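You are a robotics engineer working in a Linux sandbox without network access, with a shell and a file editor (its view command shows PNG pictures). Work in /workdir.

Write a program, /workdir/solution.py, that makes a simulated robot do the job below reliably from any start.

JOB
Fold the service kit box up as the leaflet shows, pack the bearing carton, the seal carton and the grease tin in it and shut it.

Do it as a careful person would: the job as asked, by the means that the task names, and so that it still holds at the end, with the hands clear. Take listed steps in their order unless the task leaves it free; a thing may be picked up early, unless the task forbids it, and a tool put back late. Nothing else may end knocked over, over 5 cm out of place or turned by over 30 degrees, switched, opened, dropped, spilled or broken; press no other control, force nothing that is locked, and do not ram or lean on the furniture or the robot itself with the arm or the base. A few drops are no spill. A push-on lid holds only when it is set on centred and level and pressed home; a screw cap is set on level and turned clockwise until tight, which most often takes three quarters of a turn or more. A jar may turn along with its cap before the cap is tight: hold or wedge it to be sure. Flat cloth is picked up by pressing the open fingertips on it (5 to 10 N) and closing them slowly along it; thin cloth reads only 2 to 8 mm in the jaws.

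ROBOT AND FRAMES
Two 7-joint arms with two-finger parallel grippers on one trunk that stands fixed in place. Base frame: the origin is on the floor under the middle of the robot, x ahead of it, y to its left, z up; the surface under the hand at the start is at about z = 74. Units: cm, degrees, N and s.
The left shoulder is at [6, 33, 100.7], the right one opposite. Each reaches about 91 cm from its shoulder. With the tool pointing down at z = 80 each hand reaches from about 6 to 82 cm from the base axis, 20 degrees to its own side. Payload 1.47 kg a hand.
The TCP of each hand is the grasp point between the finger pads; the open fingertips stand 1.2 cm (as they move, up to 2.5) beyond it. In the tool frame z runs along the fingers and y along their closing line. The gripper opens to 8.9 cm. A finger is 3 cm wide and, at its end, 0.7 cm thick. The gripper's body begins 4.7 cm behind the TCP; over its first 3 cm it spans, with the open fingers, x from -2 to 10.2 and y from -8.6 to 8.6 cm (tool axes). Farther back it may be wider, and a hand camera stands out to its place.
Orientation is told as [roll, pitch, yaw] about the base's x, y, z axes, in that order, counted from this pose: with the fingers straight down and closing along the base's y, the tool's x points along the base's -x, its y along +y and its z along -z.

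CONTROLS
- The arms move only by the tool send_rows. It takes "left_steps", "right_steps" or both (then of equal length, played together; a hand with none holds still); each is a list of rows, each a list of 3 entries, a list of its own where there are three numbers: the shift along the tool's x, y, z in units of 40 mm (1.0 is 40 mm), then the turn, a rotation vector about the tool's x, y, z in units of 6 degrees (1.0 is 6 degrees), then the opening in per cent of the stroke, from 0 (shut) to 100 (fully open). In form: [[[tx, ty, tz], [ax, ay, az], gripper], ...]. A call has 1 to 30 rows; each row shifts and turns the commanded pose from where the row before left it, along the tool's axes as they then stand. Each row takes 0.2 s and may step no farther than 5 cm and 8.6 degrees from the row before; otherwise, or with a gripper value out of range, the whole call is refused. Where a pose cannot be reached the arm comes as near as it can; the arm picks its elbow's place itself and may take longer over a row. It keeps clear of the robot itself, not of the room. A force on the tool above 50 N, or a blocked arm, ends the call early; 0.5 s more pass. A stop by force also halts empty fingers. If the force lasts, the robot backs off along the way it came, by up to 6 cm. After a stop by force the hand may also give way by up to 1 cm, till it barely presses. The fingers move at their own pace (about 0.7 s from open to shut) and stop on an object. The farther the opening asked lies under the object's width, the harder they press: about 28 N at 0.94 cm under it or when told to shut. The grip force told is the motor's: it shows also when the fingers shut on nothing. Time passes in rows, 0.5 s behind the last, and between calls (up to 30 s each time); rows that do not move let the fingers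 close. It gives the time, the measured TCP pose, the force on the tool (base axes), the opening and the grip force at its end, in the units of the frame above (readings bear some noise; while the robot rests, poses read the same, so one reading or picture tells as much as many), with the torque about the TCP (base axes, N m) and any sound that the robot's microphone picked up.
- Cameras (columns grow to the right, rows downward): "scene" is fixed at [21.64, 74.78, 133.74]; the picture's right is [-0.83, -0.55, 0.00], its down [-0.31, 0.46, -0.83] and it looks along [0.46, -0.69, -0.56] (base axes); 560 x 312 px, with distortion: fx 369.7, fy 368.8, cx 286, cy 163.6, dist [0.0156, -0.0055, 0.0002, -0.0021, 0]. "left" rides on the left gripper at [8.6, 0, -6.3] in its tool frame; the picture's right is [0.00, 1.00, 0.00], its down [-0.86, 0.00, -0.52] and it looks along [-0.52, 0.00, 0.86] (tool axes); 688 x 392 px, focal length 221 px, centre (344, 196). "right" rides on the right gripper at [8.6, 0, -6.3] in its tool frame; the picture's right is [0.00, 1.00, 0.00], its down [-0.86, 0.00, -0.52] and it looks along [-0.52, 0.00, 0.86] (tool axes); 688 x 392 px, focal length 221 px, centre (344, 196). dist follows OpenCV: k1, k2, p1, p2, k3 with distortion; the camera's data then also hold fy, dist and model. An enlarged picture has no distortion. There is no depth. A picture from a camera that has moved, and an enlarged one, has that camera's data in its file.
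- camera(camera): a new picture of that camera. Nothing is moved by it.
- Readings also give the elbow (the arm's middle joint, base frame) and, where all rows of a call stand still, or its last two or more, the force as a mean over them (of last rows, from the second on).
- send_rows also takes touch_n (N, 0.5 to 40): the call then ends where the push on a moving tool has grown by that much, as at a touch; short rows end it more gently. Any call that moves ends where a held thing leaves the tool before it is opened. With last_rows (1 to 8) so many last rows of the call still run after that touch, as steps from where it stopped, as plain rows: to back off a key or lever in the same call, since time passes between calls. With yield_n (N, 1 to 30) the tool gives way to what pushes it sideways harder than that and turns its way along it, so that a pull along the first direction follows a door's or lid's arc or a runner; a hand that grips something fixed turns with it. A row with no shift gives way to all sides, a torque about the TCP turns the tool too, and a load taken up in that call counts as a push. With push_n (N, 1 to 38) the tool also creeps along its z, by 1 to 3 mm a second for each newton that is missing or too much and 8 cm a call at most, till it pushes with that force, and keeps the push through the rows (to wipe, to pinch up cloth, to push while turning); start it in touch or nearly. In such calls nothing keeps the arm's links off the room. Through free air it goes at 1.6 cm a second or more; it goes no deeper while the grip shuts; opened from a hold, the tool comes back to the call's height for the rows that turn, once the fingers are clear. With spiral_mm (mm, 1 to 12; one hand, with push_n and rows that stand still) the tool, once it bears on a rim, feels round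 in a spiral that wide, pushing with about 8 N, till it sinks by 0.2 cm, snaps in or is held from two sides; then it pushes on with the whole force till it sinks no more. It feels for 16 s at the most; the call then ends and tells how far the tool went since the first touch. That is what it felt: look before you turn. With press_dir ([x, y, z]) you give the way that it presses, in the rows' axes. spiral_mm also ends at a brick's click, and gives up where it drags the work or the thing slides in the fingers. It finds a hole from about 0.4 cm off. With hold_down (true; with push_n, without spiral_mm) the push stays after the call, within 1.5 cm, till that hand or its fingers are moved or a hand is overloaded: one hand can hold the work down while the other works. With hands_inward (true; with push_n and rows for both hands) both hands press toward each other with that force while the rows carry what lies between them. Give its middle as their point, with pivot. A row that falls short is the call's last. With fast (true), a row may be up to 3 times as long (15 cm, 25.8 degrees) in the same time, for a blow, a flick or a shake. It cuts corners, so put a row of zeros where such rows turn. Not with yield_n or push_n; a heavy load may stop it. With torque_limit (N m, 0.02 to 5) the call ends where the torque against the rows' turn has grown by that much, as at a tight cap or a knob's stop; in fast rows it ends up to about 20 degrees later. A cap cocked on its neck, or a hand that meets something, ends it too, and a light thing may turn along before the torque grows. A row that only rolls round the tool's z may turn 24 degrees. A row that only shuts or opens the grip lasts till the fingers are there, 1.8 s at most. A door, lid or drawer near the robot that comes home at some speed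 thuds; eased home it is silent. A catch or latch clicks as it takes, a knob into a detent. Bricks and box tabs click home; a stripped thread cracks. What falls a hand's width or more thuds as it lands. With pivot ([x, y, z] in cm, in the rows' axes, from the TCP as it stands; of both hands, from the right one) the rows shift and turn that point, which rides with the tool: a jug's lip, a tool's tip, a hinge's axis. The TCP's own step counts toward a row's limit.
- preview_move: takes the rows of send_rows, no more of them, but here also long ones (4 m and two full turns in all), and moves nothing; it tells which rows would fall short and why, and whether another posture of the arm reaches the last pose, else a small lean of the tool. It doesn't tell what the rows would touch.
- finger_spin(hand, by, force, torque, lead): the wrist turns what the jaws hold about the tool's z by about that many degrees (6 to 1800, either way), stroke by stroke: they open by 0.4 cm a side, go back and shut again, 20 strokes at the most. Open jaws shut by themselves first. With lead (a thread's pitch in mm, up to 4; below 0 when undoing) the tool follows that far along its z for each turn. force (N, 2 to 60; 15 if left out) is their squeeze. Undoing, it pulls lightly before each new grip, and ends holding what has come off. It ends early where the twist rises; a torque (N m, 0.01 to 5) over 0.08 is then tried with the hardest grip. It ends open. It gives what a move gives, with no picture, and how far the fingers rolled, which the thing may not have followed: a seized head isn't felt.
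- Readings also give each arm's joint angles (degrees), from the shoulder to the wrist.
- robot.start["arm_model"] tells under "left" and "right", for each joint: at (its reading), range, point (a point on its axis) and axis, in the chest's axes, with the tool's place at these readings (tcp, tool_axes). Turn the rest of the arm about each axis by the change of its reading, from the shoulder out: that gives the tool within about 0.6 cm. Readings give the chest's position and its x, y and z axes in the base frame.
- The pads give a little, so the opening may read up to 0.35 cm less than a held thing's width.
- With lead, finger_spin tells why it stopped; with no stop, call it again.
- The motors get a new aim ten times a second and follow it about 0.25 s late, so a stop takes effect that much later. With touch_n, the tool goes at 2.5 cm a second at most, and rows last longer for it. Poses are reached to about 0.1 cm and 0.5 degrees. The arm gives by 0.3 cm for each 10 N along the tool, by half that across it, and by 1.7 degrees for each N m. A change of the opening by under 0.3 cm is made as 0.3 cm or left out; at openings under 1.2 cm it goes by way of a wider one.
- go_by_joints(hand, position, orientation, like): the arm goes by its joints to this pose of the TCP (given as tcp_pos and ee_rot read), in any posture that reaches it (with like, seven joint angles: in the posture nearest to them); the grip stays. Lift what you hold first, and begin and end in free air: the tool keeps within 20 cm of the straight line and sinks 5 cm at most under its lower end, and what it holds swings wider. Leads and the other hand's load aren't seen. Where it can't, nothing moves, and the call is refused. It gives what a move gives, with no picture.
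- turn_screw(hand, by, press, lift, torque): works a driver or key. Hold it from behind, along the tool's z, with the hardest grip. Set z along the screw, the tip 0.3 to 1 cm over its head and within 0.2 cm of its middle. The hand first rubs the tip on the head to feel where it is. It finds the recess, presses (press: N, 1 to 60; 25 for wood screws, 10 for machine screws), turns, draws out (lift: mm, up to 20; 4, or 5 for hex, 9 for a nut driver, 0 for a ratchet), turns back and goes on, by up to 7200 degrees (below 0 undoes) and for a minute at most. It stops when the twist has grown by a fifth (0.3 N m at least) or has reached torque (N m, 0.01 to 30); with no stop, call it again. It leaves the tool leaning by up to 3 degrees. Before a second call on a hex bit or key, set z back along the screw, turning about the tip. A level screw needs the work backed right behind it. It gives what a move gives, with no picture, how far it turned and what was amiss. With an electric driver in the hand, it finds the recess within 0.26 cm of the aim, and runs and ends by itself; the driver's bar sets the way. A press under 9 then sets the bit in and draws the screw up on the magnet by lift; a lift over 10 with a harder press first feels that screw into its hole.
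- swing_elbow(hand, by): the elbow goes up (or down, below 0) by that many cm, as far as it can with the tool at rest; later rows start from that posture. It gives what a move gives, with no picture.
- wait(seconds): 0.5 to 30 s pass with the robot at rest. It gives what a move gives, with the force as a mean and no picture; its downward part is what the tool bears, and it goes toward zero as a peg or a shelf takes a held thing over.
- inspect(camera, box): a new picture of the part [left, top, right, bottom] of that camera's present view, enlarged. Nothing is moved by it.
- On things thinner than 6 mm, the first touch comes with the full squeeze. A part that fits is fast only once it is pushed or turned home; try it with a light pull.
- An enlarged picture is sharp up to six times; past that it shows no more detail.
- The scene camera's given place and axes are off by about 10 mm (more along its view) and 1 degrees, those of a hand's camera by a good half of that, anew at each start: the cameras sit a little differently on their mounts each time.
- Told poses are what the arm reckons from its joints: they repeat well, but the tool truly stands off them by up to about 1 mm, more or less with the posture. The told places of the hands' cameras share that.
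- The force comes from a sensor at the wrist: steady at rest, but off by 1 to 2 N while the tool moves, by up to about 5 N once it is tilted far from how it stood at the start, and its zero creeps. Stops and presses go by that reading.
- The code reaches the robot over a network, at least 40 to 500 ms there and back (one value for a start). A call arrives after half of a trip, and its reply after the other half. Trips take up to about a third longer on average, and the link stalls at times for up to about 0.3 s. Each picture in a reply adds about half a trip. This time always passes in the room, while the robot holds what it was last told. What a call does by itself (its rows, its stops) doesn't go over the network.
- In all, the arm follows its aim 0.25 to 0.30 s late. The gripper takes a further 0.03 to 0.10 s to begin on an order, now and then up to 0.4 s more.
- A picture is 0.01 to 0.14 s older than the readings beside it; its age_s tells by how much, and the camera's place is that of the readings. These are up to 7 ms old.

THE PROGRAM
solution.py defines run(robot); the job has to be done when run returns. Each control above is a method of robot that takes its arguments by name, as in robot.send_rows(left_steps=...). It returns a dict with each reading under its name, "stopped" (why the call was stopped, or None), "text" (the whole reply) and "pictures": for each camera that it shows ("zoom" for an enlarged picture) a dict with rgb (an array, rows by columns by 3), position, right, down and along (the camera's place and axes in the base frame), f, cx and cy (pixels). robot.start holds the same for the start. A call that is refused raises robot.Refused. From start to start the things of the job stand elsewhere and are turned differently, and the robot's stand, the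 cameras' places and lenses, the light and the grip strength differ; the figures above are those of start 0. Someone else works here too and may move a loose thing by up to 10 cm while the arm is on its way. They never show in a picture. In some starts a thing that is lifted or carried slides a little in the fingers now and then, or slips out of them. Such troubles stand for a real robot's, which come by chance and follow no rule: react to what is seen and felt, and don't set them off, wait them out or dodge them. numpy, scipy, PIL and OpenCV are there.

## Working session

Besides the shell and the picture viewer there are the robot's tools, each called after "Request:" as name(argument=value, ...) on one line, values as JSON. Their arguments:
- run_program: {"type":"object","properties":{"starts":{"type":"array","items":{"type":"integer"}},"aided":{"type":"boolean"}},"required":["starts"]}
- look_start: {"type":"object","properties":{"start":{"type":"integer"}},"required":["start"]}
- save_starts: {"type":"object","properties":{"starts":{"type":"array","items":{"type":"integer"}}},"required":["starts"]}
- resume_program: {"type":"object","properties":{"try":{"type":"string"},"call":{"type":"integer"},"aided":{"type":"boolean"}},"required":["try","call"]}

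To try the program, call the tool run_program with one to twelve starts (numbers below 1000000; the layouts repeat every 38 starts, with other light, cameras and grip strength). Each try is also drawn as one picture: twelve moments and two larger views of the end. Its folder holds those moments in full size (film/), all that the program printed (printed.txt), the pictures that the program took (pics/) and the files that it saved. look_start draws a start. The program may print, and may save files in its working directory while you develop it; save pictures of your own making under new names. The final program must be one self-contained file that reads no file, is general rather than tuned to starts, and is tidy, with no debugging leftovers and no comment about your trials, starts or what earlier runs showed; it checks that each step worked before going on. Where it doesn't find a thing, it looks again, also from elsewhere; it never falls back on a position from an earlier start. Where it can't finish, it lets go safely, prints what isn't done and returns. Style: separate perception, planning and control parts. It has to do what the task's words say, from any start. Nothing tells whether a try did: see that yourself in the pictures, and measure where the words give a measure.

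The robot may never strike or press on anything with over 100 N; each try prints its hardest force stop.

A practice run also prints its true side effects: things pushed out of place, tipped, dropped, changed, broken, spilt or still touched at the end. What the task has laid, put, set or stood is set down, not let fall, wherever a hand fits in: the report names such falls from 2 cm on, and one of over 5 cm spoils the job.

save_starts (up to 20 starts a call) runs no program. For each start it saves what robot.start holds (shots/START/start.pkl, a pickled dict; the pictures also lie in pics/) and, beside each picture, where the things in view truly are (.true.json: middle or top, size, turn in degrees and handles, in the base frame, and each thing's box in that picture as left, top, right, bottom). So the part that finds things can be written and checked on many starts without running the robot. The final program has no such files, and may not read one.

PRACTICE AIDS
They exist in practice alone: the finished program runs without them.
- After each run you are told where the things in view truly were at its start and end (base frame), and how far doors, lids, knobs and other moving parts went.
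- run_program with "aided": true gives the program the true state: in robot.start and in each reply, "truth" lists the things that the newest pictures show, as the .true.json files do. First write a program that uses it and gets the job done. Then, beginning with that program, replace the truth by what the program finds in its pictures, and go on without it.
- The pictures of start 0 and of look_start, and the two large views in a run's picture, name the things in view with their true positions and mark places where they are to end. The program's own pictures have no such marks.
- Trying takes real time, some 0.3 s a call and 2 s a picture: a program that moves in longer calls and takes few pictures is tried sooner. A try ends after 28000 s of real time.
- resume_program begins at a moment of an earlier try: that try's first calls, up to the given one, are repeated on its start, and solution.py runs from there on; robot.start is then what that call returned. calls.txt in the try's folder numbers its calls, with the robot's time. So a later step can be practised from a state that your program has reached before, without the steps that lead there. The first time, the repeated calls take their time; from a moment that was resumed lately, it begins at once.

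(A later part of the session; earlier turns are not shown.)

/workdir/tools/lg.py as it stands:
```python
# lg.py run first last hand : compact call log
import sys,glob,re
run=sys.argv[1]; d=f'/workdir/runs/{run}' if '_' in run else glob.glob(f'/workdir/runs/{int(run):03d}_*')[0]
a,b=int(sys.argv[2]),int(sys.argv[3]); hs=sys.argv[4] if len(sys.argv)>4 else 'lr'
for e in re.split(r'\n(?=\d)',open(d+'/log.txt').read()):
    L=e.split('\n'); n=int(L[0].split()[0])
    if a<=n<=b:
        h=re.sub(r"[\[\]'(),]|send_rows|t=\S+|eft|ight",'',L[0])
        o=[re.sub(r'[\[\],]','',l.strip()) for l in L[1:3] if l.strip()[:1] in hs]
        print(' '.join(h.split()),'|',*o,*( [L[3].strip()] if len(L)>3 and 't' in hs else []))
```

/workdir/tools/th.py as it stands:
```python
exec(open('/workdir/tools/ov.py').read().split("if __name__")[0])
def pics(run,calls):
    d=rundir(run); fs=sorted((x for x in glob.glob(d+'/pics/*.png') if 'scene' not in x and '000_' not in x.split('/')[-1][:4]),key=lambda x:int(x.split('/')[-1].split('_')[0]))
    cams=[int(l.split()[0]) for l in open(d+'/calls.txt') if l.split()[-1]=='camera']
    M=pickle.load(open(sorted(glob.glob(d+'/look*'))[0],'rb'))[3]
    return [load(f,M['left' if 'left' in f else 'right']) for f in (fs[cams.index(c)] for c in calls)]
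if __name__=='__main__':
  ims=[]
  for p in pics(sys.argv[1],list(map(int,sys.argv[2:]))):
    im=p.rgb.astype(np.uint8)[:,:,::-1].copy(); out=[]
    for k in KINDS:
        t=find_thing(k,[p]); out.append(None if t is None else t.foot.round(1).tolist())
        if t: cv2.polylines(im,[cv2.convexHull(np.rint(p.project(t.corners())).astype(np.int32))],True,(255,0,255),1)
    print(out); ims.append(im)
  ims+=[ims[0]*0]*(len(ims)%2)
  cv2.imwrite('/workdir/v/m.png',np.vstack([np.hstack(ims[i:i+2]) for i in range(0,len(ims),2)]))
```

Request:
run_program(starts=[53,61,24,29,16,1,9,30], aided=true)

```text
start 53: the program ran to its end; ended at 1329 s after 762 calls; force stops 0; side effects: none; picture: runs/063_start53/film.png
truly, at the start (base frame, cm): service kit box middle [42.0, -15.4, 74.1], turned 15.0 degrees; bearing carton middle [42.6, -38.0, 74.8], turned -65.0 degrees; service kit box inside top [42.0, -15.2, 74.3], turned 15.0 degrees; seal carton middle [57.0, -35.7, 74.8], turned 71.0 degrees; grease tin middle [59.8, 35.0, 74.9], turned 33.0 degrees; service kit box inner wall middle [45.9, -29.4, 74.1], turned to 0.0 degrees (shut 90.0, open 0.0); service kit box wall top middle [45.3, -27.2, 74.1], turned to 0.0 degrees (shut 90.0, open 0.0); service kit box left front ear middle [34.1, -28.1, 74.1], turned to 0.0 degrees (shut 90.0, open 0.0); service kit box front wall middle [44.7, -25.1, 74.1], turned to -0.0 degrees (shut 90.0, open 0.0); service kit box lid middle [36.8, 3.5, 74.1], turned to 0.0 degrees (shut 90.0, open 0.0); service kit box back wall middle [39.3, -5.7, 74.1], turned to -0.0 degrees (shut 90.0, open 0.0); service kit box right lid wing middle [46.5, 6.5, 74.1], turned to 0.0 degrees (shut 90.0, open 0.0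); service kit box lid flap middle [34.3, 12.3, 74.1], turned to 0.0 degrees (shut 90.0, open 0.0); service kit box right back ear middle [50.0, -2.8, 74.1], turned to 0.0 degrees (shut 90.0, open 0.0); service kit box left lid wing middle [26.9, 1.1, 74.1], turned to 0.0 degrees (shut 90.0, open 0.0); service kit box right front ear middle [55.4, -22.2, 74.1], turned to 0.0 degrees (shut 90.0, open 0.0)
truly, at the end (base frame, cm): service kit box middle [44.1, -5.8, 74.1], turned -1.0 degrees; bearing carton middle [40.6, -7.9, 75.1], turned -91.0 degrees; service kit box inside top [44.1, -5.6, 74.3], turned -1.0 degrees; seal carton middle [47.5, -8.0, 75.1], turned 88.0 degrees; grease tin middle [59.8, 35.0, 74.9], turned 33.0 degrees; service kit box lid flap middle [44.6, 21.8, 79.6], turned to 45.5 degrees (shut 90.0, open 0.0); service kit box wall top middle [44.0, -13.6, 78.1], turned to 71.9 degrees (shut 90.0, open 0.0); service kit box lid middle [44.4, 13.5, 76.6], turned to 1.1 degrees (shut 90.0, open 0.0); service kit box front wall middle [44.0, -14.0, 76.1], turned to 89.6 degrees (shut 90.0, open 0.0); service kit box inner wall middle [44.0, -13.3, 76.3], turned to 106.6 degrees (shut 90.0, open 0.0); service kit box left lid wing middle [36.0, 13.6, 78.1], turned to 101.2 degrees (shut 90.0, open 0.0); service kit box right lid wing middle [52.9, 13.4, 78.1], turned to 101.1 degrees (shut 90.0, open 0.0); service kit box right side middle [53.3, -6.0, 76.1], turned to 87.5 degrees (shut 90.0, open 0.0); service kit box left side middle [34.9, -5.6, 76.1], turned to 89.3 degrees (shut 90.0, open 0.0); service kit box back wall middle [44.3, 4.2, 74.5], turned to 11.8 degrees (shut 90.0, open 0.0); service kit box left back ear middle [37.2,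 2.8, 76.1], turned to 73.4 degrees (shut 90.0, open 0.0)
truly, parts that move: service kit box inner wall turns from 90 (shut) to 0 (open) degrees: 0 at the start, 0 to 109.7 on the way, 106.6 at the end; service kit box wall top turns from 90 (shut) to 0 (open) degrees: 0 at the start, 0 to 84.1 on the way, 71.9 at the end; service kit box left front ear turns from 90 (shut) to 0 (open) degrees: 0 at the start, -78.9 to 142.4 on the way, 89.5 at the end; service kit box front wall turns from 90 (shut) to 0 (open) degrees: -0 at the start, -0 to 91.2 on the way, 89.6 at the end; service kit box lid turns from 90 (shut) to 0 (open) degrees: 0 at the start, -0.1 to 10.9 on the way, 1.1 at the end; service kit box back wall turns from 90 (shut) to 0 (open) degrees: -0 at the start, -1.1 to 49.6 on the way, 11.8 at the end; service kit box right lid wing turns from 90 (shut) to 0 (open) degrees: 0 at the start, -0.1 to 172 on the way, 101.1 at the end; service kit box lid flap turns from 90 (shut) to 0 (open) degrees: 0 at the start, -0.1 to 93.5 on the way, 45.5 at the end
  look@201 BAD (211, 86) [ 0.02 -0.08 -0.63]
packing: the grease tin keeps moving
packing: the grease tin keeps moving
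packing: the grease tin keeps moving
packing: the grease tin keeps moving
packing: the grease tin keeps moving
packing: the grease tin keeps moving
Stopped: packing did not work. Not done: pack the cartons and the tin; shut the lid.
end fS=88 nS=89 fFE=90 nFE=90 fBE=76 nBE=73 FW=90 WT=72 IW=107 BW=12 fW=101 nW=101 FL=46 cpu 85

start 61: the program ran to its end; ended at 1391 s after 758 calls; force stops 0; side effects: none; picture: runs/063_start61/film.png
truly, at the start (base frame, cm): service kit box middle [43.0, 2.6, 74.1], turned -147.0 degrees; bearing carton middle [55.6, -32.9, 74.8], turned 162.0 degrees; service kit box inside top [43.1, 2.5, 74.3], turned -147.0 degrees; grease tin middle [29.3, 28.1, 74.9], turned -6.0 degrees; service kit box left front ear middle [46.6, 17.2, 74.1], turned to 0.0 degrees (shut 90.0, open 0.0); service kit box front wall middle [37.5, 11.1, 74.1], turned to -0.0 degrees (shut 90.0, open 0.0); service kit box lid flap middle [58.8, -21.4, 74.1], turned to 0.0 degrees (shut 90.0, open 0.0); service kit box wall top middle [36.2, 12.9, 74.1], turned to 0.0 degrees (shut 90.0, open 0.0); service kit box left side middle [52.2, 8.7, 74.1], turned to 0.0 degrees (shut 90.0, open 0.0); service kit box inner wall middle [35.0, 14.8, 74.1], turned to 0.0 degrees (shut 90.0, open 0.0); service kit box right lid wing middle [45.4, -19.6, 74.1], turned to 0.0 degrees (shut 90.0, open 0.0); service kit box lid middle [53.8, -13.8, 74.1], turned to 0.0 degrees (shut 90.0, open 0.0); service kit box right front ear middle [28.2, 5.1, 74.1], turned to 0.0 degrees (shut 90.0, open 0.0); service kit box left back ear middle [57.7, 0.3, 74.1], turned to 0.0 degrees (shut 90.0, open 0.0); service kit box back wall middle [48.5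, -5.8, 74.1], turned to -0.0 degrees (shut 90.0, open 0.0); service kit box right side middle [33.7, -3.4, 74.1], turned to 0.0 degrees (shut 90.0, open 0.0)
truly, at the end (base frame, cm): service kit box inside top [42.4, 4.8, 74.3], turned -176.0 degrees; service kit box wall top middle [41.9, 12.8, 77.9], turned to 91.5 degrees (shut 90.0, open 0.0); service kit box front wall middle [41.9, 13.2, 76.1], turned to 89.2 degrees (shut 90.0, open 0.0); service kit box inner wall middle [41.9, 12.5, 76.1], turned to 87.5 degrees (shut 90.0, open 0.0); service kit box lid middle [42.4, 4.3, 77.6], turned to 95.5 degrees (shut 90.0, open 0.0); service kit box left side middle [51.5, 5.6, 76.1], turned to 90.3 degrees (shut 90.0, open 0.0); service kit box right side middle [33.2, 4.4, 76.1], turned to 89.7 degrees (shut 90.0, open 0.0); service kit box back wall middle [42.9, -3.3, 76.1], turned to 86.9 degrees (shut 90.0, open 0.0); leaflet middle [74.5, 2.0, 87.3], turned -81.0 degrees
truly, parts that move: service kit box left front ear turns from 90 (shut) to 0 (open) degrees: 0 at the start, -78.9 to 170 on the way, 89.5 at the end; service kit box front wall turns from 90 (shut) to 0 (open) degrees: -0 at the start, -0 to 91 on the way, 89.2 at the end; service kit box lid flap turns from 90 (shut) to 0 (open) degrees: 0 at the start, -0.1 to 96.1 on the way, 83.7 at the end; service kit box wall top turns from 90 (shut) to 0 (open) degrees: 0 at the start, 0 to 98.1 on the way, 91.5 at the end; service kit box left side turns from 90 (shut) to 0 (open) degrees: 0 at the start, -0.1 to 160.7 on the way, 90.3 at the end; service kit box inner wall turns from 90 (shut) to 0 (open) degrees: 0 at the start, -1.5 to 109.1 on the way, 87.5 at the end; service kit box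 right lid wing turns from 90 (shut) to 0 (open) degrees: 0 at the start, 0 to 172 on the way, 100.9 at the end; service kit box lid turns from 90 (shut) to 0 (open) degrees: 0 at the start, -1.1 to 95.5 on the way, 95.5 at the end
  look@311 BAD (200, 96) [ 0.13  0.04 -0.15] fS=83/91
  look@337 BAD (192, 131) [ 0.03 -0.28  0.3 ]
  look@355 BAD (192, 85) [ 0.14 -0.06  0.15] nS=83/91
  look@566 BAD (109, 51) [ 0.06 -0.09 -0.21] FW=79/89 WT=75/92 nW=37/101
  look@575 BAD (56, 63) [-0.01  0.02 -0.04] FW=81/89 WT=74/92 fW=17/43
  look@587 BAD (81, 84) [ 0.01  0.09 -0.07] FW=84/89 WT=73/92 fW=38/100
The box is folded, packed and shut.
end fS=90 nS=90 fFE=90 nFE=90 fBE=89 nBE=89 FW=89 WT=92 IW=88 BW=87 LID=96 fW=100 nW=101 FL=84 cpu 62

start 24: the program ran to its end; ended at 1213 s after 580 calls; force stops 0; side effects: none; picture: runs/063_start24/film.png
truly, at the start (base frame, cm): service kit box middle [39.8, -5.8, 74.1], turned -7.0 degrees; bearing carton middle [62.2, -32.0, 74.8], turned -97.0 degrees; service kit box inside top [39.8, -5.6, 74.3], turned -7.0 degrees; seal carton middle [45.8, -33.8, 74.8], turned -4.0 degrees; grease tin middle [32.7, 29.0, 74.9], turned 69.0 degrees; service kit box back wall middle [41.0, 4.2, 74.1], turned to -0.0 degrees (shut 90.0, open 0.0); service kit box right back ear middle [51.9, 2.9, 74.1], turned to 0.0 degrees (shut 90.0, open 0.0); service kit box lid middle [42.1, 13.7, 74.1], turned to 0.0 degrees (shut 90.0, open 0.0); service kit box right lid wing middle [52.2, 12.8, 74.1], turned to 0.0 degrees (shut 90.0, open 0.0); leaflet middle [67.7, -0.5, 87.3], turned -100.0 degrees; service kit box right side middle [50.8, -7.1, 74.1], turned to 0.0 degrees (shut 90.0, open 0.0); service kit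 box left back ear middle [30.0, 5.5, 74.1], turned to 0.0 degrees (shut 90.0, open 0.0); service kit box left lid wing middle [32.1, 15.2, 74.1], turned to 0.0 degrees (shut 90.0, open 0.0); service kit box lid flap middle [43.2, 22.8, 74.1], turned to 0.0 degrees (shut 90.0, open 0.0); service kit box left side middle [28.8, -4.5, 74.1], turned to 0.0 degrees (shut 90.0, open 0.0); service kit box inner wall middle [38.1, -20.2, 74.1], turned to 0.0 degrees (shut 90.0, open 0.0)
truly, at the end (base frame, cm): service kit box inside top [36.6, -5.3, 74.3], turned -3.0 degrees; service kit box wall top middle [36.3, -13.3, 78.0], turned to 89.4 degrees (shut 90.0, open 0.0); service kit box front wall middle [36.2, -13.6, 76.1], turned to 89.2 degrees (shut 90.0, open 0.0); service kit box inner wall middle [36.3, -12.9, 76.1], turned to 89.6 degrees (shut 90.0, open 0.0); service kit box lid middle [36.6, -4.8, 77.6], turned to 94.1 degrees (shut 90.0, open 0.0); service kit box right side middle [45.8, -5.9, 76.1], turned to 89.3 degrees (shut 90.0, open 0.0); service kit box left side middle [27.5, -5.0, 76.1], turned to 89.6 degrees (shut 90.0, open 0.0); service kit box back wall middle [37.0, 2.8, 76.1], turned to 88.4 degrees (shut 90.0, open 0.0); leaflet middle [67.7, -0.5, 87.3], turned -100.0 degrees
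truly, parts that move: service kit box back wall turns from 90 (shut) to 0 (open) degrees: -0 at the start, -1.7 to 90.7 on the way, 88.4 at the end; service kit box right back ear turns from 90 (shut) to 0 (open) degrees: 0 at the start, -78.9 to 154.5 on the way, 89.3 at the end; service kit box lid turns from 90 (shut) to 0 (open) degrees: 0 at the start, -1.1 to 94.1 on the way, 94.1 at the end; service kit box right lid wing turns from 90 (shut) to 0 (open) degrees: 0 at the start, -0.1 to 172 on the way, 101.4 at the end; service kit box right side turns from 90 (shut) to 0 (open) degrees: 0 at the start, -0.1 to 160.9 on the way, 89.3 at the end; service kit box left back ear turns from 90 (shut) to 0 (open) degrees: 0 at the start, -78.9 to 152.2 on the way, 89.4 at the end; service kit box left lid wing turns from 90 (shut) to 0 (open) degrees: 0 at the start, 0 to 172 on the way, 101.6 at the end; service kit box lid flap turns from 90 (shut) to 0 (open) degrees: 0 at the start, -0.1 to 99.6 on the way, 85.7 at the end
The box is folded, packed and shut.
end fS=89 nS=90 fFE=90 nFE=90 fBE=89 nBE=89 FW=89 WT=89 IW=90 BW=88 LID=94 fW=101 nW=102 FL=86 cpu 40

start 29: the program ran to its end; ended at 1182 s after 585 calls; force stops 0; side effects: none; picture: runs/063_start29/film.png
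truly, at the start (base frame, cm): service kit box middle [43.9, 2.3, 74.1], turned -12.0 degrees; bearing carton middle [56.3, -27.4, 74.8], turned -155.0 degrees; service kit box inside top [43.9, 2.5, 74.3], turned -12.0 degrees; seal carton middle [38.5, -36.5, 74.8], turned -143.0 degrees; grease tin middle [47.3, 39.6, 74.9], turned 37.0 degrees; service kit box back wall middle [46.0, 12.2, 74.1], turned to -0.0 degrees (shut 90.0, open 0.0); service kit box lid middle [48.1, 21.5, 74.1], turned to 0.0 degrees (shut 90.0, open 0.0); service kit box left back ear middle [35.3, 14.5, 74.1], turned to 0.0 degrees (shut 90.0, open 0.0); service kit box left lid wing middle [38.3, 23.9, 74.1], turned to 0.0 degrees (shut 90.0, open 0.0); service kit box right back ear middle [56.8, 9.7, 74.1], turned to 0.0 degrees (shut 90.0, open 0.0); service kit box left side middle [33.1, 4.7, 74.1], turned to 0.0 degrees (shut 90.0, open 0.0); service kit box right lid wing middle [58.0, 19.6, 74.1], turned to 0.0 degrees (shut 90.0, open 0.0); service kit box right side middle [54.7, 0.0, 74.1], turned to 0.0 degrees (shut 90.0, open 0.0); service kit box right front ear middle [52.5, -10.0, 74.1], turned to 0.0 degrees (shut 90.0, open 0.0); service kit box inner wall middle [40.8, -11.8, 74.1], turned to 0.0 degrees (shut 90.0, open 0.0); service kit box lid flap middle [50.0, 30.4, 74.1], turned to 0.0 degrees (shut 90.0, open 0.0)
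truly, at the end (base frame, cm): service kit box inside top [43.3, -4.5, 74.3], turned -4.0 degrees; service kit box wall top middle [42.8, -12.5, 77.9], turned to 91.3 degrees (shut 90.0, open 0.0); service kit box front wall middle [42.7, -12.8, 76.1], turned to 89.2 degrees (shut 90.0, open 0.0); service kit box inner wall middle [42.8, -12.1, 76.1], turned to 87.6 degrees (shut 90.0, open 0.0); service kit box lid middle [43.3, -4.0, 77.6], turned to 94.4 degrees (shut 90.0, open 0.0); service kit box right side middle [52.4, -5.2, 76.1], turned to 89.3 degrees (shut 90.0, open 0.0); service kit box left side middle [34.2, -4.0, 76.1], turned to 91.4 degrees (shut 90.0, open 0.0); service kit box back wall middle [43.8, 3.6, 76.1], turned to 88.1 degrees (shut 90.0, open 0.0); leaflet middle [74.5, 9.1, 87.3], turned -80.0 degrees
truly, parts that move: service kit box back wall turns from 90 (shut) to 0 (open) degrees: -0 at the start, -1.8 to 90.7 on the way, 88.1 at the end; service kit box lid turns from 90 (shut) to 0 (open) degrees: 0 at the start, -1 to 94.4 on the way, 94.4 at the end; service kit box left back ear turns from 90 (shut) to 0 (open) degrees: 0 at the start, -78.9 to 160.5 on the way, 89.4 at the end; service kit box left lid wing turns from 90 (shut) to 0 (open) degrees: 0 at the start, 0 to 172 on the way, 101.2 at the end; service kit box right back ear turns from 90 (shut) to 0 (open) degrees: 0 at the start, -78.9 to 158.4 on the way, 89.3 at the end; service kit box left side turns from 90 (shut) to 0 (open) degrees: 0 at the start, 0 to 160.8 on the way, 91.4 at the end; service kit box right lid wing turns from 90 (shut) to 0 (open) degrees: 0 at the start, -0.1 to 172 on the way, 101.2 at the end; service kit box right side turns from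 90 (shut) to 0 (open) degrees: 0 at the start, -0.1 to 160.7 on the way, 89.3 at the end
  look@184 BAD (231, 82) [ 0.   -0.1  -0.11] fS=83/91
  look@210 BAD (221, 89) [0.   0.14 0.01]
The box is folded, packed and shut.
end fS=89 nS=91 fFE=90 nFE=90 fBE=89 nBE=89 FW=89 WT=91 IW=88 BW=88 LID=94 fW=101 nW=101 FL=85 cpu 58

start 16: the program ran to its end; ended at 1228 s after 659 calls; force stops 0; side effects: none; picture: runs/063_start16/film.png
truly, at the start (base frame, cm): service kit box middle [60.0, 4.3, 74.1], turned 147.0 degrees; bearing carton middle [68.3, -29.5, 74.8], turned 177.0 degrees; service kit box inside top [59.9, 4.2, 74.3], turned 147.0 degrees; seal carton middle [46.1, -31.8, 74.8], turned -65.0 degrees; grease tin middle [62.3, 29.8, 74.9], turned 172.0 degrees; service kit box right side middle [50.7, 10.3, 74.1], turned to 0.0 degrees (shut 90.0, open 0.0); service kit box right back ear middle [45.3, 1.9, 74.1], turned to 0.0 degrees (shut 90.0, open 0.0); service kit box right front ear middle [56.2, 18.8, 74.1], turned to 0.0 degrees (shut 90.0, open 0.0); service kit box lid flap middle [44.4, -19.9, 74.1], turned to 0.0 degrees (shut 90.0, open 0.0); service kit box back wall middle [54.6, -4.2, 74.1], turned to -0.0 degrees (shut 90.0, open 0.0); service kit box right lid wing middle [40.7, -6.9, 74.1], turned to 0.0 degrees (shut 90.0, open 0.0); service kit box lid middle [49.4, -12.2, 74.1], turned to 0.0 degrees (shut 90.0, open 0.0); service kit box front wall middle [65.5, 12.8, 74.1], turned to -0.0 degrees (shut 90.0, open 0.0); service kit box wall top middle [66.7, 14.6, 74.1], turned to 0.0 degrees (shut 90.0, open 0.0); service kit box left lid wing middle [57.7, -17.9, 74.1], turned to 0.0 degrees (shut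 90.0, open 0.0); service kit box inner wall middle [67.9, 16.5, 74.1], turned to 0.0 degrees (shut 90.0, open 0.0)
truly, at the end (base frame, cm): service kit box inside top [55.4, 5.8, 74.3], turned 180.0 degrees; service kit box wall top middle [55.5, 13.8, 78.0], turned to 86.8 degrees (shut 90.0, open 0.0); service kit box front wall middle [55.5, 14.1, 76.1], turned to 89.2 degrees (shut 90.0, open 0.0); service kit box inner wall middle [55.5, 13.4, 76.1], turned to 92.2 degrees (shut 90.0, open 0.0); service kit box lid middle [55.4, 5.2, 77.6], turned to 95.5 degrees (shut 90.0, open 0.0); service kit box right side middle [46.3, 6.0, 76.1], turned to 89.7 degrees (shut 90.0, open 0.0); service kit box left side middle [64.6, 5.9, 76.1], turned to 90.1 degrees (shut 90.0, open 0.0); service kit box back wall middle [55.4, -2.3, 76.1], turned to 86.9 degrees (shut 90.0, open 0.0); leaflet middle [91.5, 5.6, 87.3], turned -71.0 degrees
truly, parts that move: service kit box right side turns from 90 (shut) to 0 (open) degrees: 0 at the start, -0.1 to 160.6 on the way, 89.7 at the end; service kit box right back ear turns from 90 (shut) to 0 (open) degrees: 0 at the start, -78.9 to 162.7 on the way, 89.2 at the end; service kit box right front ear turns from 90 (shut) to 0 (open) degrees: 0 at the start, -78.9 to 162 on the way, 89.5 at the end; service kit box lid flap turns from 90 (shut) to 0 (open) degrees: 0 at the start, -0.1 to 99.3 on the way, 83.8 at the end; service kit box back wall turns from 90 (shut) to 0 (open) degrees: -0 at the start, -1.8 to 90.7 on the way, 86.9 at the end; service kit box right lid wing turns from 90 (shut) to 0 (open) degrees: 0 at the start, -0.1 to 172 on the way, 100.9 at the end; service kit box lid turns from 90 (shut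) to 0 (open) degrees: 0 at the start, -1.2 to 95.5 on the way, 95.5 at the end; service kit box front wall turns from 90 (shut) to 0 (open) degrees: -0 at the start, -0 to 90.7 on the way, 89.2 at the end
The box is folded, packed and shut.
end fS=90 nS=90 fFE=90 nFE=90 fBE=89 nBE=89 FW=89 WT=87 IW=92 BW=87 LID=96 fW=100 nW=101 FL=84 cpu 47

start 1: the program ran to its end; ended at 1500 s after 839 calls; force stops 0; side effects: none; picture: runs/063_start1/film.png
truly, at the start (base frame, cm): service kit box middle [50.1, 6.2, 74.1], turned -14.0 degrees; bearing carton middle [59.9, -13.0, 74.8], turned -159.0 degrees; service kit box inside top [50.2, 6.3, 74.3], turned -14.0 degrees; seal carton middle [62.4, -33.3, 74.8], turned 139.0 degrees; grease tin middle [58.2, 42.0, 74.9], turned -3.0 degrees; service kit box lid flap middle [56.9, 34.1, 74.1], turned to 0.0 degrees (shut 90.0, open 0.0); service kit box lid middle [54.8, 25.3, 74.1], turned to 0.0 degrees (shut 90.0, open 0.0); service kit box left lid wing middle [45.0, 27.9, 74.1], turned to 0.0 degrees (shut 90.0, open 0.0); service kit box right lid wing middle [64.7, 23.1, 74.1], turned to 0.0 degrees (shut 90.0, open 0.0); service kit box inner wall middle [46.7, -7.9, 74.1], turned to 0.0 degrees (shut 90.0, open 0.0); service kit box back wall middle [52.5, 16.0, 74.1], turned to -0.0 degrees (shut 90.0, open 0.0); service kit box wall top middle [47.2, -5.8, 74.1], turned to 0.0 degrees (shut 90.0, open 0.0); service kit box front wall middle [47.7, -3.6, 74.1], turned to -0.0 degrees (shut 90.0, open 0.0); service kit box left back ear middle [41.8, 18.5, 74.1], turned to 0.0 degrees (shut 90.0, open 0.0); service kit box right back ear middle [63.2, 13.3, 74.1], turned to 0.0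 degrees (shut 90.0, open 0.0); service kit box left front ear middle [37.0, -1.1, 74.1], turned to 0.0 degrees (shut 90.0, open 0.0)
truly, at the end (base frame, cm): service kit box middle [49.9, -4.3, 74.1], turned 0.0 degrees; bearing carton middle [46.7, -6.1, 75.1], turned 180.0 degrees; service kit box inside top [49.9, -4.1, 74.3], turned 0.0 degrees; seal carton middle [53.4, -6.4, 75.1], turned 179.0 degrees; grease tin middle [58.2, 42.0, 74.9], turned -3.0 degrees; service kit box lid flap middle [50.0, 22.7, 81.3], turned to 43.5 degrees (shut 90.0, open 0.0); service kit box wall top middle [49.9, -12.2, 78.0], turned to 89.7 degrees (shut 90.0, open 0.0); service kit box lid middle [50.0, 14.8, 77.7], turned to -1.1 degrees (shut 90.0, open 0.0); service kit box front wall middle [49.9, -12.5, 76.1], turned to 89.2 degrees (shut 90.0, open 0.0); service kit box left lid wing middle [41.5, 14.6, 79.1], turned to 101.3 degrees (shut 90.0, open 0.0); service kit box right lid wing middle [58.4, 14.6, 79.1], turned to 99.8 degrees (shut 90.0, open 0.0); service kit box inner wall middle [49.9, -11.8, 76.1], turned to 89.2 degrees (shut 90.0, open 0.0); service kit box left side middle [40.7, -4.3, 76.1], turned to 89.6 degrees (shut 90.0, open 0.0); service kit box right side middle [59.0, -4.3, 76.1], turned to 90.0 degrees (shut 90.0, open 0.0); service kit box back wall middle [49.9, 5.7, 74.8], turned to 18.8 degrees (shut 90.0, open 0.0); service kit box left back ear middle [42.9, 3.7, 76.0], turned to 85.5 degrees (shut 90.0, open 0.0)
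truly, parts that move: service kit box lid flap turns from 90 (shut) to 0 (open) degrees: 0 at the start, -0.1 to 88.5 on the way, 43.5 at the end; service kit box lid turns from 90 (shut) to 0 (open) degrees: 0 at the start, -1.1 to 6.2 on the way, -1.1 at the end; service kit box left lid wing turns from 90 (shut) to 0 (open) degrees: 0 at the start, -0.1 to 172 on the way, 101.3 at the end; service kit box right lid wing turns from 90 (shut) to 0 (open) degrees: 0 at the start, -0.1 to 172 on the way, 99.8 at the end; service kit box inner wall turns from 90 (shut) to 0 (open) degrees: 0 at the start, 0 to 109 on the way, 89.2 at the end; service kit box back wall turns from 90 (shut) to 0 (open) degrees: -0 at the start, -1.7 to 55.3 on the way, 18.8 at the end; service kit box wall top turns from 90 (shut) to 0 (open) degrees: 0 at the start, 0 to 98 on the way, 89.7 at the end; service kit box front wall turns from 90 (shut) to 0 (open) degrees: -0 at the start, -0 to 90.7 on the way, 89.2 at the end
packing: the grease tin keeps moving
packing: the grease tin keeps moving
packing: the grease tin keeps moving
packing: the grease tin keeps moving
packing: the grease tin keeps moving
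packing: the grease tin keeps moving
packing: the grease tin keeps moving
Stopped: packing did not work. Not done: pack the cartons and the tin; shut the lid.
end fS=90 nS=90 fFE=90 nFE=90 fBE=86 nBE=86 FW=89 WT=90 IW=89 BW=19 fW=100 nW=101 FL=44 cpu 109

start 9: the program ran to its end; ended at 1354 s after 721 calls; force stops 0; side effects: none; picture: runs/063_start9/film.png
truly, at the start (base frame, cm): service kit box middle [50.3, -4.5, 74.1], turned 12.0 degrees; bearing carton middle [48.1, -34.4, 74.8], turned 75.0 degrees; service kit box inside top [50.2, -4.3, 74.3], turned 12.0 degrees; seal carton middle [45.6, -26.7, 74.8], turned 13.0 degrees; grease tin middle [69.2, 13.4, 74.9], turned 9.0 degrees; service kit box back wall middle [48.2, 5.4, 74.1], turned to -0.0 degrees (shut 90.0, open 0.0); service kit box left back ear middle [37.4, 3.0, 74.1], turned to 0.0 degrees (shut 90.0, open 0.0); service kit box lid middle [46.2, 14.7, 74.1], turned to 0.0 degrees (shut 90.0, open 0.0); service kit box left lid wing middle [36.3, 12.9, 74.1], turned to 0.0 degrees (shut 90.0, open 0.0); service kit box right back ear middle [59.0, 7.6, 74.1], turned to 0.0 degrees (shut 90.0, open 0.0); service kit box left side middle [39.4, -6.8, 74.1], turned to 0.0 degrees (shut 90.0, open 0.0); service kit box right lid wing middle [56.1, 17.1, 74.1], turned to 0.0 degrees (shut 90.0, open 0.0); service kit box right side middle [61.1, -2.2, 74.1], turned to 0.0 degrees (shut 90.0, open 0.0); service kit box lid flap middle [44.3, 23.6, 74.1], turned to 0.0 degrees (shut 90.0, open 0.0); service kit box left front ear middle [41.6, -16.7, 74.1], turned to 0.0 degrees (shut 90.0, open 0.0); service kit box front wall middle [52.3, -14.3, 74.1], turned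 to -0.0 degrees (shut 90.0, open 0.0)
truly, at the end (base frame, cm): service kit box inside top [53.6, -5.3, 74.3], turned -1.0 degrees; service kit box wall top middle [53.5, -13.3, 78.0], turned to 89.4 degrees (shut 90.0, open 0.0); service kit box front wall middle [53.5, -13.6, 76.1], turned to 89.2 degrees (shut 90.0, open 0.0); service kit box inner wall middle [53.5, -12.9, 76.1], turned to 89.5 degrees (shut 90.0, open 0.0); service kit box lid middle [53.6, -4.8, 77.6], turned to 94.3 degrees (shut 90.0, open 0.0); service kit box right side middle [62.8, -5.6, 76.1], turned to 89.3 degrees (shut 90.0, open 0.0); service kit box left side middle [44.5, -5.3, 76.1], turned to 90.4 degrees (shut 90.0, open 0.0); service kit box back wall middle [53.7, 2.8, 76.1], turned to 88.2 degrees (shut 90.0, open 0.0); leaflet middle [85.0, 9.9, 87.3], turned -95.0 degrees
truly, parts that move: service kit box back wall turns from 90 (shut) to 0 (open) degrees: -0 at the start, -2.4 to 90.7 on the way, 88.2 at the end; service kit box left back ear turns from 90 (shut) to 0 (open) degrees: 0 at the start, -78.9 to 156.8 on the way, 89.4 at the end; service kit box lid turns from 90 (shut) to 0 (open) degrees: 0 at the start, -1.2 to 94.3 on the way, 94.3 at the end; service kit box left lid wing turns from 90 (shut) to 0 (open) degrees: 0 at the start, 0 to 172 on the way, 101.2 at the end; service kit box right back ear turns from 90 (shut) to 0 (open) degrees: 0 at the start, -78.9 to 157.9 on the way, 89.3 at the end; service kit box left side turns from 90 (shut) to 0 (open) degrees: 0 at the start, 0 to 160.8 on the way, 90.4 at the end; service kit box right lid wing turns from 90 (shut) to 0 (open) degrees: 0 at the start, -0.1 to 172 on the way, 99.8 at the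 end; service kit box right side turns from 90 (shut) to 0 (open) degrees: 0 at the start, -0.1 to 160.9 on the way, 89.3 at the end
  look@184 BAD (233, 92) [-0.07 -0.07 -0.38]
  look@233 BAD (181, 90) [ 0.05 -0.27 -0.05] fS=83/91
  look@259 BAD (223, 93) [-0.05  0.05 -0.49]
packing: the grease tin keeps moving
   !!@657 left hand out of reach, approached as far as the arm can: row 21 (row 21: the arm is stretched; short by 0.4 cm and 0.0 degrees)
   !!@660 left hand out of reach, approached as far as the arm can: row 4 (row 4: the arm is stretched; short by 2.6 cm and 0.0 degrees)
   !!@661 left hand out of reach, approached as far as the arm can: row 2 (row 2: the arm is stretched; short by 0.9 cm and 0.0 degrees)
The box is folded, packed and shut.
end fS=89 nS=90 fFE=90 nFE=90 fBE=89 nBE=89 FW=89 WT=89 IW=90 BW=88 LID=94 fW=100 nW=101 FL=85 cpu 68

start 30: the program ran to its end; ended at 1303 s after 618 calls; force stops 0; side effects: none; picture: runs/063_start30/film.png
truly, at the start (base frame, cm): service kit box middle [56.9, -7.7, 74.1], turned -159.0 degrees; bearing carton middle [72.9, -44.1, 74.8], turned 67.0 degrees; service kit box inside top [56.9, -7.8, 74.3], turned -159.0 degrees; seal carton middle [60.6, -49.1, 74.8], turned -49.0 degrees; grease tin middle [77.9, 17.5, 74.9], turned 57.0 degrees; service kit box right lid wing middle [54.4, -29.8, 74.1], turned to 0.0 degrees (shut 90.0, open 0.0); service kit box right back ear middle [50.0, -20.9, 74.1], turned to 0.0 degrees (shut 90.0, open 0.0); service kit box lid middle [63.7, -26.0, 74.1], turned to 0.0 degrees (shut 90.0, open 0.0); service kit box lid flap middle [66.9, -34.6, 74.1], turned to 0.0 degrees (shut 90.0, open 0.0); service kit box right side middle [46.5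, -11.5, 74.1], turned to 0.0 degrees (shut 90.0, open 0.0); service kit box back wall middle [60.4, -17.1, 74.1], turned to -0.0 degrees (shut 90.0, open 0.0); service kit box right front ear middle [43.0, -2.0, 74.1], turned to 0.0 degrees (shut 90.0, open 0.0); service kit box inner wall middle [51.8, 5.9, 74.1], turned to 0.0 degrees (shut 90.0, open 0.0); service kit box wall top middle [52.5, 3.9, 74.1], turned to 0.0 degrees (shut 90.0, open 0.0); service kit box front wall middle [53.3, 1.8, 74.1], turned to -0.0 degrees (shut 90.0, open 0.0); service kit box left lid wing middle [73.3, -22.7, 74.1], turned to 0.0 degrees (shut 90.0, open 0.0)
truly, at the end (base frame, cm): service kit box middle [55.4, 4.3, 74.1], turned -177.0 degrees; bearing carton middle [52.0, 6.1, 75.1], turned 94.0 degrees; service kit box inside top [55.4, 4.1, 74.3], turned -177.0 degrees; seal carton middle [59.0, 6.5, 75.1], turned -86.0 degrees; grease tin middle [85.7, 20.1, 74.9], turned 57.0 degrees; service kit box lid flap middle [57.0, -22.7, 81.6], turned to 42.4 degrees (shut 90.0, open 0.0); service kit box wall top middle [54.9, 12.1, 78.0], turned to 88.5 degrees (shut 90.0, open 0.0); service kit box lid middle [56.5, -14.7, 77.9], turned to -1.1 degrees (shut 90.0, open 0.0); service kit box right lid wing middle [48.1, -15.0, 79.3], turned to 101.6 degrees (shut 90.0, open 0.0); service kit box front wall middle [54.9, 12.4, 76.1], turned to 89.2 degrees (shut 90.0, open 0.0); service kit box inner wall middle [55.0, 11.7, 76.1], turned to 90.4 degrees (shut 90.0, open 0.0); service kit box left lid wing middle [65.0, -14.0, 79.3], turned to 100.2 degrees (shut 90.0, open 0.0); service kit box left side middle [64.6, 4.8, 76.1], turned to 88.8 degrees (shut 90.0, open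 0.0); service kit box right side middle [46.3, 3.7, 76.1], turned to 90.4 degrees (shut 90.0, open 0.0); service kit box back wall middle [56.0, -5.7, 74.8], turned to 19.6 degrees (shut 90.0, open 0.0); service kit box right back ear middle [48.9, -4.3, 76.0], turned to 81.9 degrees (shut 90.0, open 0.0)
truly, parts that move: service kit box right lid wing turns from 90 (shut) to 0 (open) degrees: 0 at the start, -0.1 to 172 on the way, 101.6 at the end; service kit box right back ear turns from 90 (shut) to 0 (open) degrees: 0 at the start, -78.9 to 152.8 on the way, 81.9 at the end; service kit box lid turns from 90 (shut) to 0 (open) degrees: 0 at the start, -1.1 to 3.8 on the way, -1.1 at the end; service kit box lid flap turns from 90 (shut) to 0 (open) degrees: 0 at the start, -0.1 to 87.3 on the way, 42.4 at the end; service kit box right side turns from 90 (shut) to 0 (open) degrees: 0 at the start, 0 to 161 on the way, 90.4 at the end; service kit box back wall turns from 90 (shut) to 0 (open) degrees: -0 at the start, -1.4 to 57 on the way, 19.6 at the end; service kit box right front ear turns from 90 (shut) to 0 (open) degrees: 0 at the start, -78.9 to 152.3 on the way, 89.5 at the end; service kit box inner wall turns from 90 (shut) to 0 (open) degrees: 0 at the start, 0 to 108.2 on the way, 90.4 at the end
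   !!@521 right hand out of reach, approached as far as the arm can: row 23 (row 23: the arm is stretched; short by 1.6 cm and 0.0 degrees)
   !!@524 right hand out of reach, approached as far as the arm can: row 4 (row 4: the arm is stretched; short by 2.6 cm and 0.0 degrees)
   !!@525 right hand out of reach, approached as far as the arm can: row 1 (row 1: the arm is stretched; short by 0.7 cm and 0.0 degrees)
   !!@527 right hand out of reach, approached as far as the arm can: row 2 (row 2: the arm is stretched; short by 1.3 cm and 0.0 degrees)
   !!@564 right hand out of reach, approached as far as the arm can: row 28 (row 28: the arm is stretched; short by 1.3 cm and 0.0 degrees)
   !!@567 right hand out of reach, approached as far as the arm can: row 4 (row 4: the arm is stretched; short by 2.6 cm and 0.0 degrees)
   !!@568 right hand out of reach, approached as far as the arm can: row 2 (row 2: the arm is stretched; short by 0.9 cm and 0.0 degrees)
packing: the grease tin is out of reach
packing: the grease tin is out of reach
packing: the grease tin is out of reach
packing: the grease tin is out of reach
Stopped: packing did not work. Not done: pack the cartons and the tin; shut the lid.
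end fS=89 nS=90 fFE=90 nFE=90 fBE=81 nBE=82 FW=89 WT=88 IW=90 BW=20 fW=100 nW=102 FL=42 cpu 79
```

```bash
cd /workdir && grep -n -A14 "== pack" runs/063_start1/dev.txt | cut -c1-170; n=$(grep -o "transfer@[0-9]*" runs/063_start1/dev.txt | tail -1 | cut -d@ -f2); python3 tools/lg.py 063_start1 $((n+4)) $((n+26)) l | cut -c1-190
```

```text
88:== pack the cartons and the tin @538 t=1025.0
89-transfer@547 b 0  |  
90-  look@552  (441, 11) [-0.19 -0.08 -0.72] WT=98/90
91-transfer@567 s -1  |  
92-  look@573  (443, 5) [-0.17 -0.08 -0.75] WT=98/90
93-packing: the grease tin keeps moving
94-  look@611  (456, 17) [-0.16  0.07 -0.65] WT=99/90
95-packing: the grease tin keeps moving
96-  look@649  (458, 17) [-0.15  0.02 -0.56] WT=99/90
97-packing: the grease tin keeps moving
98-  look@687  (456, 25) [-0.14  0.09 -0.52] WT=99/90
99-packing: the grease tin keeps moving
100-  look@725  (453, 23) [-0.12  0.06 -0.53] WT=99/90
101-packing: the grease tin keeps moving
102-  look@763  (450, 23) [-0.16  0.07 -0.56] WT=99/90
571 r 6 | l p=49.76 27.61 93.98 r=0.2 -0.1 -90.0 F=-1.3 -0.5 -0.6 w=8.89 j=4 -4 3 126 0 58 97
574 l 3 | l p=49.64 27.65 101.93 r=0.1 -0.1 -90.0 F=-1.2 0.1 -1.0 w=8.89 j=3 -8 3 116 1 71 96
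575 go_by_joints l 0 | l p=44.0 36.06 101.92 r=0.0 0.0 -0.1 F=-1.5 0.0 -0.9 w=8.89 j=-17 -19 10 127 4 72 172
576 r 3 | l p=44.08 36.02 101.96 r=-0.1 0.0 0.0 F=-1.1 0.2 -0.7 w=8.89 j=-17 -19 10 127 4 72 172
577 go_by_joints r 0 | l p=44.06 36.02 101.95 r=-0.1 0.0 0.0 F=-1.0 0.2 -0.7 w=8.89 j=-17 -19 10 127 4 72 172
580 go_by_joints l 0 | l p=58.06 41.57 89.65 r=0.0 9.9 -89.9 F=-1.2 -0.3 -0.6 w=8.89 j=16 16 -24 112 -4 53 86
582 l 5 | l p=57.98 41.62 101.99 r=0.0 9.9 -90.0 F=-0.9 0.4 -1.1 w=8.89 j=17 9 -24 99 -6 72 85
583 go_by_joints l 0 | l p=44.01 36.01 101.98 r=0.1 -0.1 0.1 F=-1.0 -0.3 -0.6 w=8.89 j=-18 -19 12 127 4 72 172
584 go_by_joints r 0 | l p=44.04 36.01 101.98 r=0.1 -0.1 0.0 F=-1.0 0.0 -1.1 w=8.89 j=-18 -19 12 127 4 72 172
587 go_by_joints l 0 | l p=57.99 41.59 89.75 r=-0.1 10.2 -89.9 F=-1.3 0.0 -0.7 w=8.89 j=17 16 -24 112 -5 53 86
589 l 5 | l p=57.93 41.58 101.96 r=-0.1 10.2 -89.9 F=-1.0 -0.2 -0.9 w=8.89 j=17 9 -24 99 -7 72 85
590 go_by_joints l 0 | l p=43.97 35.99 101.97 r=0.0 0.0 0.0 F=-0.8 0.3 -0.6 w=8.89 j=-18 -19 12 127 4 72 172
591 go_by_joints r 0 | l p=43.98 36.01 101.99 r=0.0 0.0 -0.1 F=-0.8 0.1 -0.6 w=8.89 j=-18 -19 12 127 4 72 172
```

```bash
cd /workdir && grep -A22 "== pack" runs/063_start30/dev.txt | cut -c1-120; python3 tools/lg.py 063_start30 515 527 r | cut -c1-190; python3 tools/lg.py 063_start9 650 661 l | cut -c1-190
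```

```text
== pack the cartons and the tin @509 t=1048.5
   !!@521 right hand out of reach, approached as far as the arm can: row 23 (row 23: the arm is stretched; short by 1.6 
   !!@524 right hand out of reach, approached as far as the arm can: row 4 (row 4: the arm is stretched; short by 2.6 cm
transfer@524 b 4  |  
   !!@525 right hand out of reach, approached as far as the arm can: row 1 (row 1: the arm is stretched; short by 0.7 cm
   !!@527 right hand out of reach, approached as far as the arm can: row 2 (row 2: the arm is stretched; short by 1.3 cm
  look@531  (436, 13) [ 0.   -0.02  0.32] WT=98/88 fW=104/100 FL=38/42
transfer@546 b 4  |  
  look@552  (437, 17) [-0.01 -0.05  0.35] WT=98/88 fW=105/100 FL=35/42
   !!@564 right hand out of reach, approached as far as the arm can: row 28 (row 28: the arm is stretched; short by 1.3 
   !!@567 right hand out of reach, approached as far as the arm can: row 4 (row 4: the arm is stretched; short by 2.6 cm
transfer@567 s 4  |  
   !!@568 right hand out of reach, approached as far as the arm can: row 2 (row 2: the arm is stretched; short by 0.9 cm
  look@574  (442, 12) [ 0.03 -0.04  0.23] WT=98/88 fW=104/100 FL=38/42
transfer@584 s 4  |  
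  look@589  (447, 14) [ 0.05 -0.03  0.21] WT=98/88 FL=38/42
transfer@597 g 4  |  
  look@602  (443, 12) [ 0.03 -0.04  0.24] WT=99/88 FL=38/42
packing: the grease tin is out of reach
  look@612  (480, 11) [0.03 0.03 0.05] WT=99/88
packing: the grease tin is out of reach
  look@614  (478, 12) [0.02 0.04 0.06] WT=99/88
packing: the grease tin is out of reach
516 go_by_joints r 0 | r p=73.52 -44.09 89.46 r=-0.3 -0.2 157.8 F=-0.9 0.2 -0.3 w=8.9 j=-10 50 1 55 -1 75 13
518 r 4 | r p=72.85 -44.04 79.48 r=0.0 -0.1 157.2 F=-0.3 -0.1 -0.2 w=7.01 j=-10 53 1 66 -1 61 14
519 r 8 touch_n 6.0 | r p=72.86 -44.05 76.59 r=0.0 -0.2 157.2 F=-0.8 -0.2 -0.4 w=7.01 j=-10 56 1 67 -1 58 14
520 r 5 | r p=72.85 -44.04 76.63 r=0.1 -0.1 157.2 F=-1.3 0.5 2.6 w=4.99 j=-10 55 1 67 -1 58 14
521 r 30 | r p=70.71 -0.81 81.17 r=0.0 0.0 -176.4 F=-0.7 -0.3 -1.9 w=4.99 j=25 76 6 22 -6 82 24
522 r 25 touch_n 2.5 stopped in row 25 r hand: the force on the tool changed by as mu | r p=70.7 -0.84 76.62 r=0.0 -0.1 -176.4 F=0.0 -0.4 -0.5 w=4.99 j=25 74 4 32 -4 74 24
523 r 4 | r p=70.7 -0.83 76.62 r=0.1 -0.1 -176.4 F=-0.4 -0.6 -0.5 w=5.92 j=25 74 4 32 -4 74 24
524 r 5 | r p=70.57 -0.88 84.44 r=-0.2 0.4 -176.4 F=-0.2 -0.2 -0.7 w=5.95 j=26 72 3 23 -3 84 24
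525 r 2 | r p=70.45 -0.92 85.51 r=-0.2 0.5 -176.4 F=-0.5 0.1 -0.2 w=5.95 j=26 72 3 21 -3 86 23
526 go_by_joints l 0 | r p=70.45 -0.93 85.5 r=-0.2 0.4 -176.4 F=-0.6 0.0 0.0 w=5.95 j=26 72 3 21 -3 86 23
527 r 2 | r p=70.31 -0.98 86.73 r=-0.2 0.5 -176.4 F=-0.7 0.0 -0.5 w=8.9 j=26 70 3 23 -3 86 23
652 go_by_joints l 0 | l p=66.15 35.41 89.78 r=-0.1 10.2 -90.1 F=0.5 -0.6 0.0 w=8.87 j=16 30 -19 90 -1 62 90
654 l 4 | l p=66.09 35.46 79.87 r=0.1 10.2 -89.9 F=0.6 -0.5 0.4 w=6.48 j=15 38 -18 95 1 49 91
655 l 8 touch_n 6.0 | l p=66.13 35.48 76.9 r=0.0 10.2 -90.0 F=0.4 -0.6 0.1 w=6.48 j=15 41 -17 95 1 46 91
656 l 5 | l p=66.14 35.54 76.92 r=0.0 10.2 -89.9 F=0.6 -1.3 2.5 w=4.4 j=15 41 -17 95 1 46 91
657 l 30 | l p=68.68 1.3 81.7 r=0.1 9.9 -90.8 F=0.4 -0.7 -0.1 w=4.4 j=32 76 -12 21 2 88 118
658 l 26 touch_n 2.5 stopped in row 26 l hand: the force on the tool changed by as muc | l p=68.69 1.36 76.92 r=0.0 10.0 -90.9 F=0.7 -0.6 0.5 w=4.4 j=33 73 -11 34 1 78 118
659 l 4 | l p=68.69 1.36 76.92 r=0.0 10.0 -90.9 F=0.4 -0.7 0.3 w=5.41 j=33 73 -11 34 1 78 118
660 l 5 | l p=68.47 1.52 84.64 r=0.2 9.9 -90.8 F=0.3 -0.5 0.0 w=5.41 j=32 70 -10 26 1 88 117
661 l 2 | l p=68.3 1.58 87.11 r=0.6 9.8 -90.8 F=0.4 -0.5 0.5 w=5.41 j=32 70 -10 24 0 91 117
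```

```bash
cd /workdir && python3 tools/th.py 063_start1 581 578; cp v/m.png v/a.png; grep camera runs/063_start53/calls.txt | awk '$1>560 && $1<600 {printf "%s ", $1}'; grep -A8 "== pack" runs/063_start53/dev.txt | cut -c1-100; python3 tools/lg.py 063_start30 590 598 l | cut -c1-170
```

```text
[None, None, None]
[None, [54.1, -7.4, 73.7], [58.0, 42.0, 73.9]]
561 562 566 571 572 574 578 579 581 585 586 588 592 593 596 597 599 == pack the cartons and the tin @516 t=953.9
   STOP@522 stopped in row 11 (right hand): the held thing left the tool; the commanded pose is now 
transfer@524 b -2  |  
  look@529  (385, 34) [-0.05 -0.11 -0.74] WT=99/72 IW=92/107
transfer@539 b -2  |  
  look@544  (382, 33) [-0.08 -0.07 -0.77] WT=99/72 IW=92/107
transfer@557 s -2  |  
  look@562  (396, 24) [-0.08 -0.13 -0.37] WT=99/72 IW=92/107
packing: the grease tin keeps moving
590 l 2 | l p=54.98 10.23 94.01 r=-0.2 0.0 -90.0 F=0.6 -0.4 0.0 w=8.9 j=21 15 4 103 -1 63 116
591 go_by_joints l 0 | l p=77.8 17.74 89.38 r=-0.2 -10.0 -60.2 F=1.0 -0.4 -0.2 w=8.9 j=8 61 4 38 4 75 129
593 l 4 | l p=77.79 17.62 79.84 r=-0.1 -10.0 -60.0 F=1.1 -0.6 0.2 w=6.46 j=8 63 3 50 5 61 127
594 l 8 touch_n 6.0 | l p=77.82 17.6 76.93 r=-0.1 -10.0 -60.0 F=1.0 -0.6 0.4 w=6.46 j=8 66 3 50 6 59 127
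595 l 5 | l p=77.81 17.62 76.79 r=-0.1 -10.0 -60.0 F=1.0 -0.5 0.0 w=3.87 j=8 66 3 50 6 58 127
596 l 4 | l p=77.81 17.62 76.79 r=-0.1 -10.0 -60.0 F=0.9 -0.5 0.1 w=5.38 j=8 66 3 50 6 58 127
597 l 5 | l p=77.81 17.69 89.79 r=-0.1 -9.9 -60.0 F=1.1 -0.5 0.0 w=5.38 j=9 61 2 37 6 76 129
598 l 2 | l p=77.81 17.69 89.79 r=-0.1 -10.0 -60.0 F=1.0 -0.5 0.1 w=8.9 j=9 61 2 37 6 76 129
```

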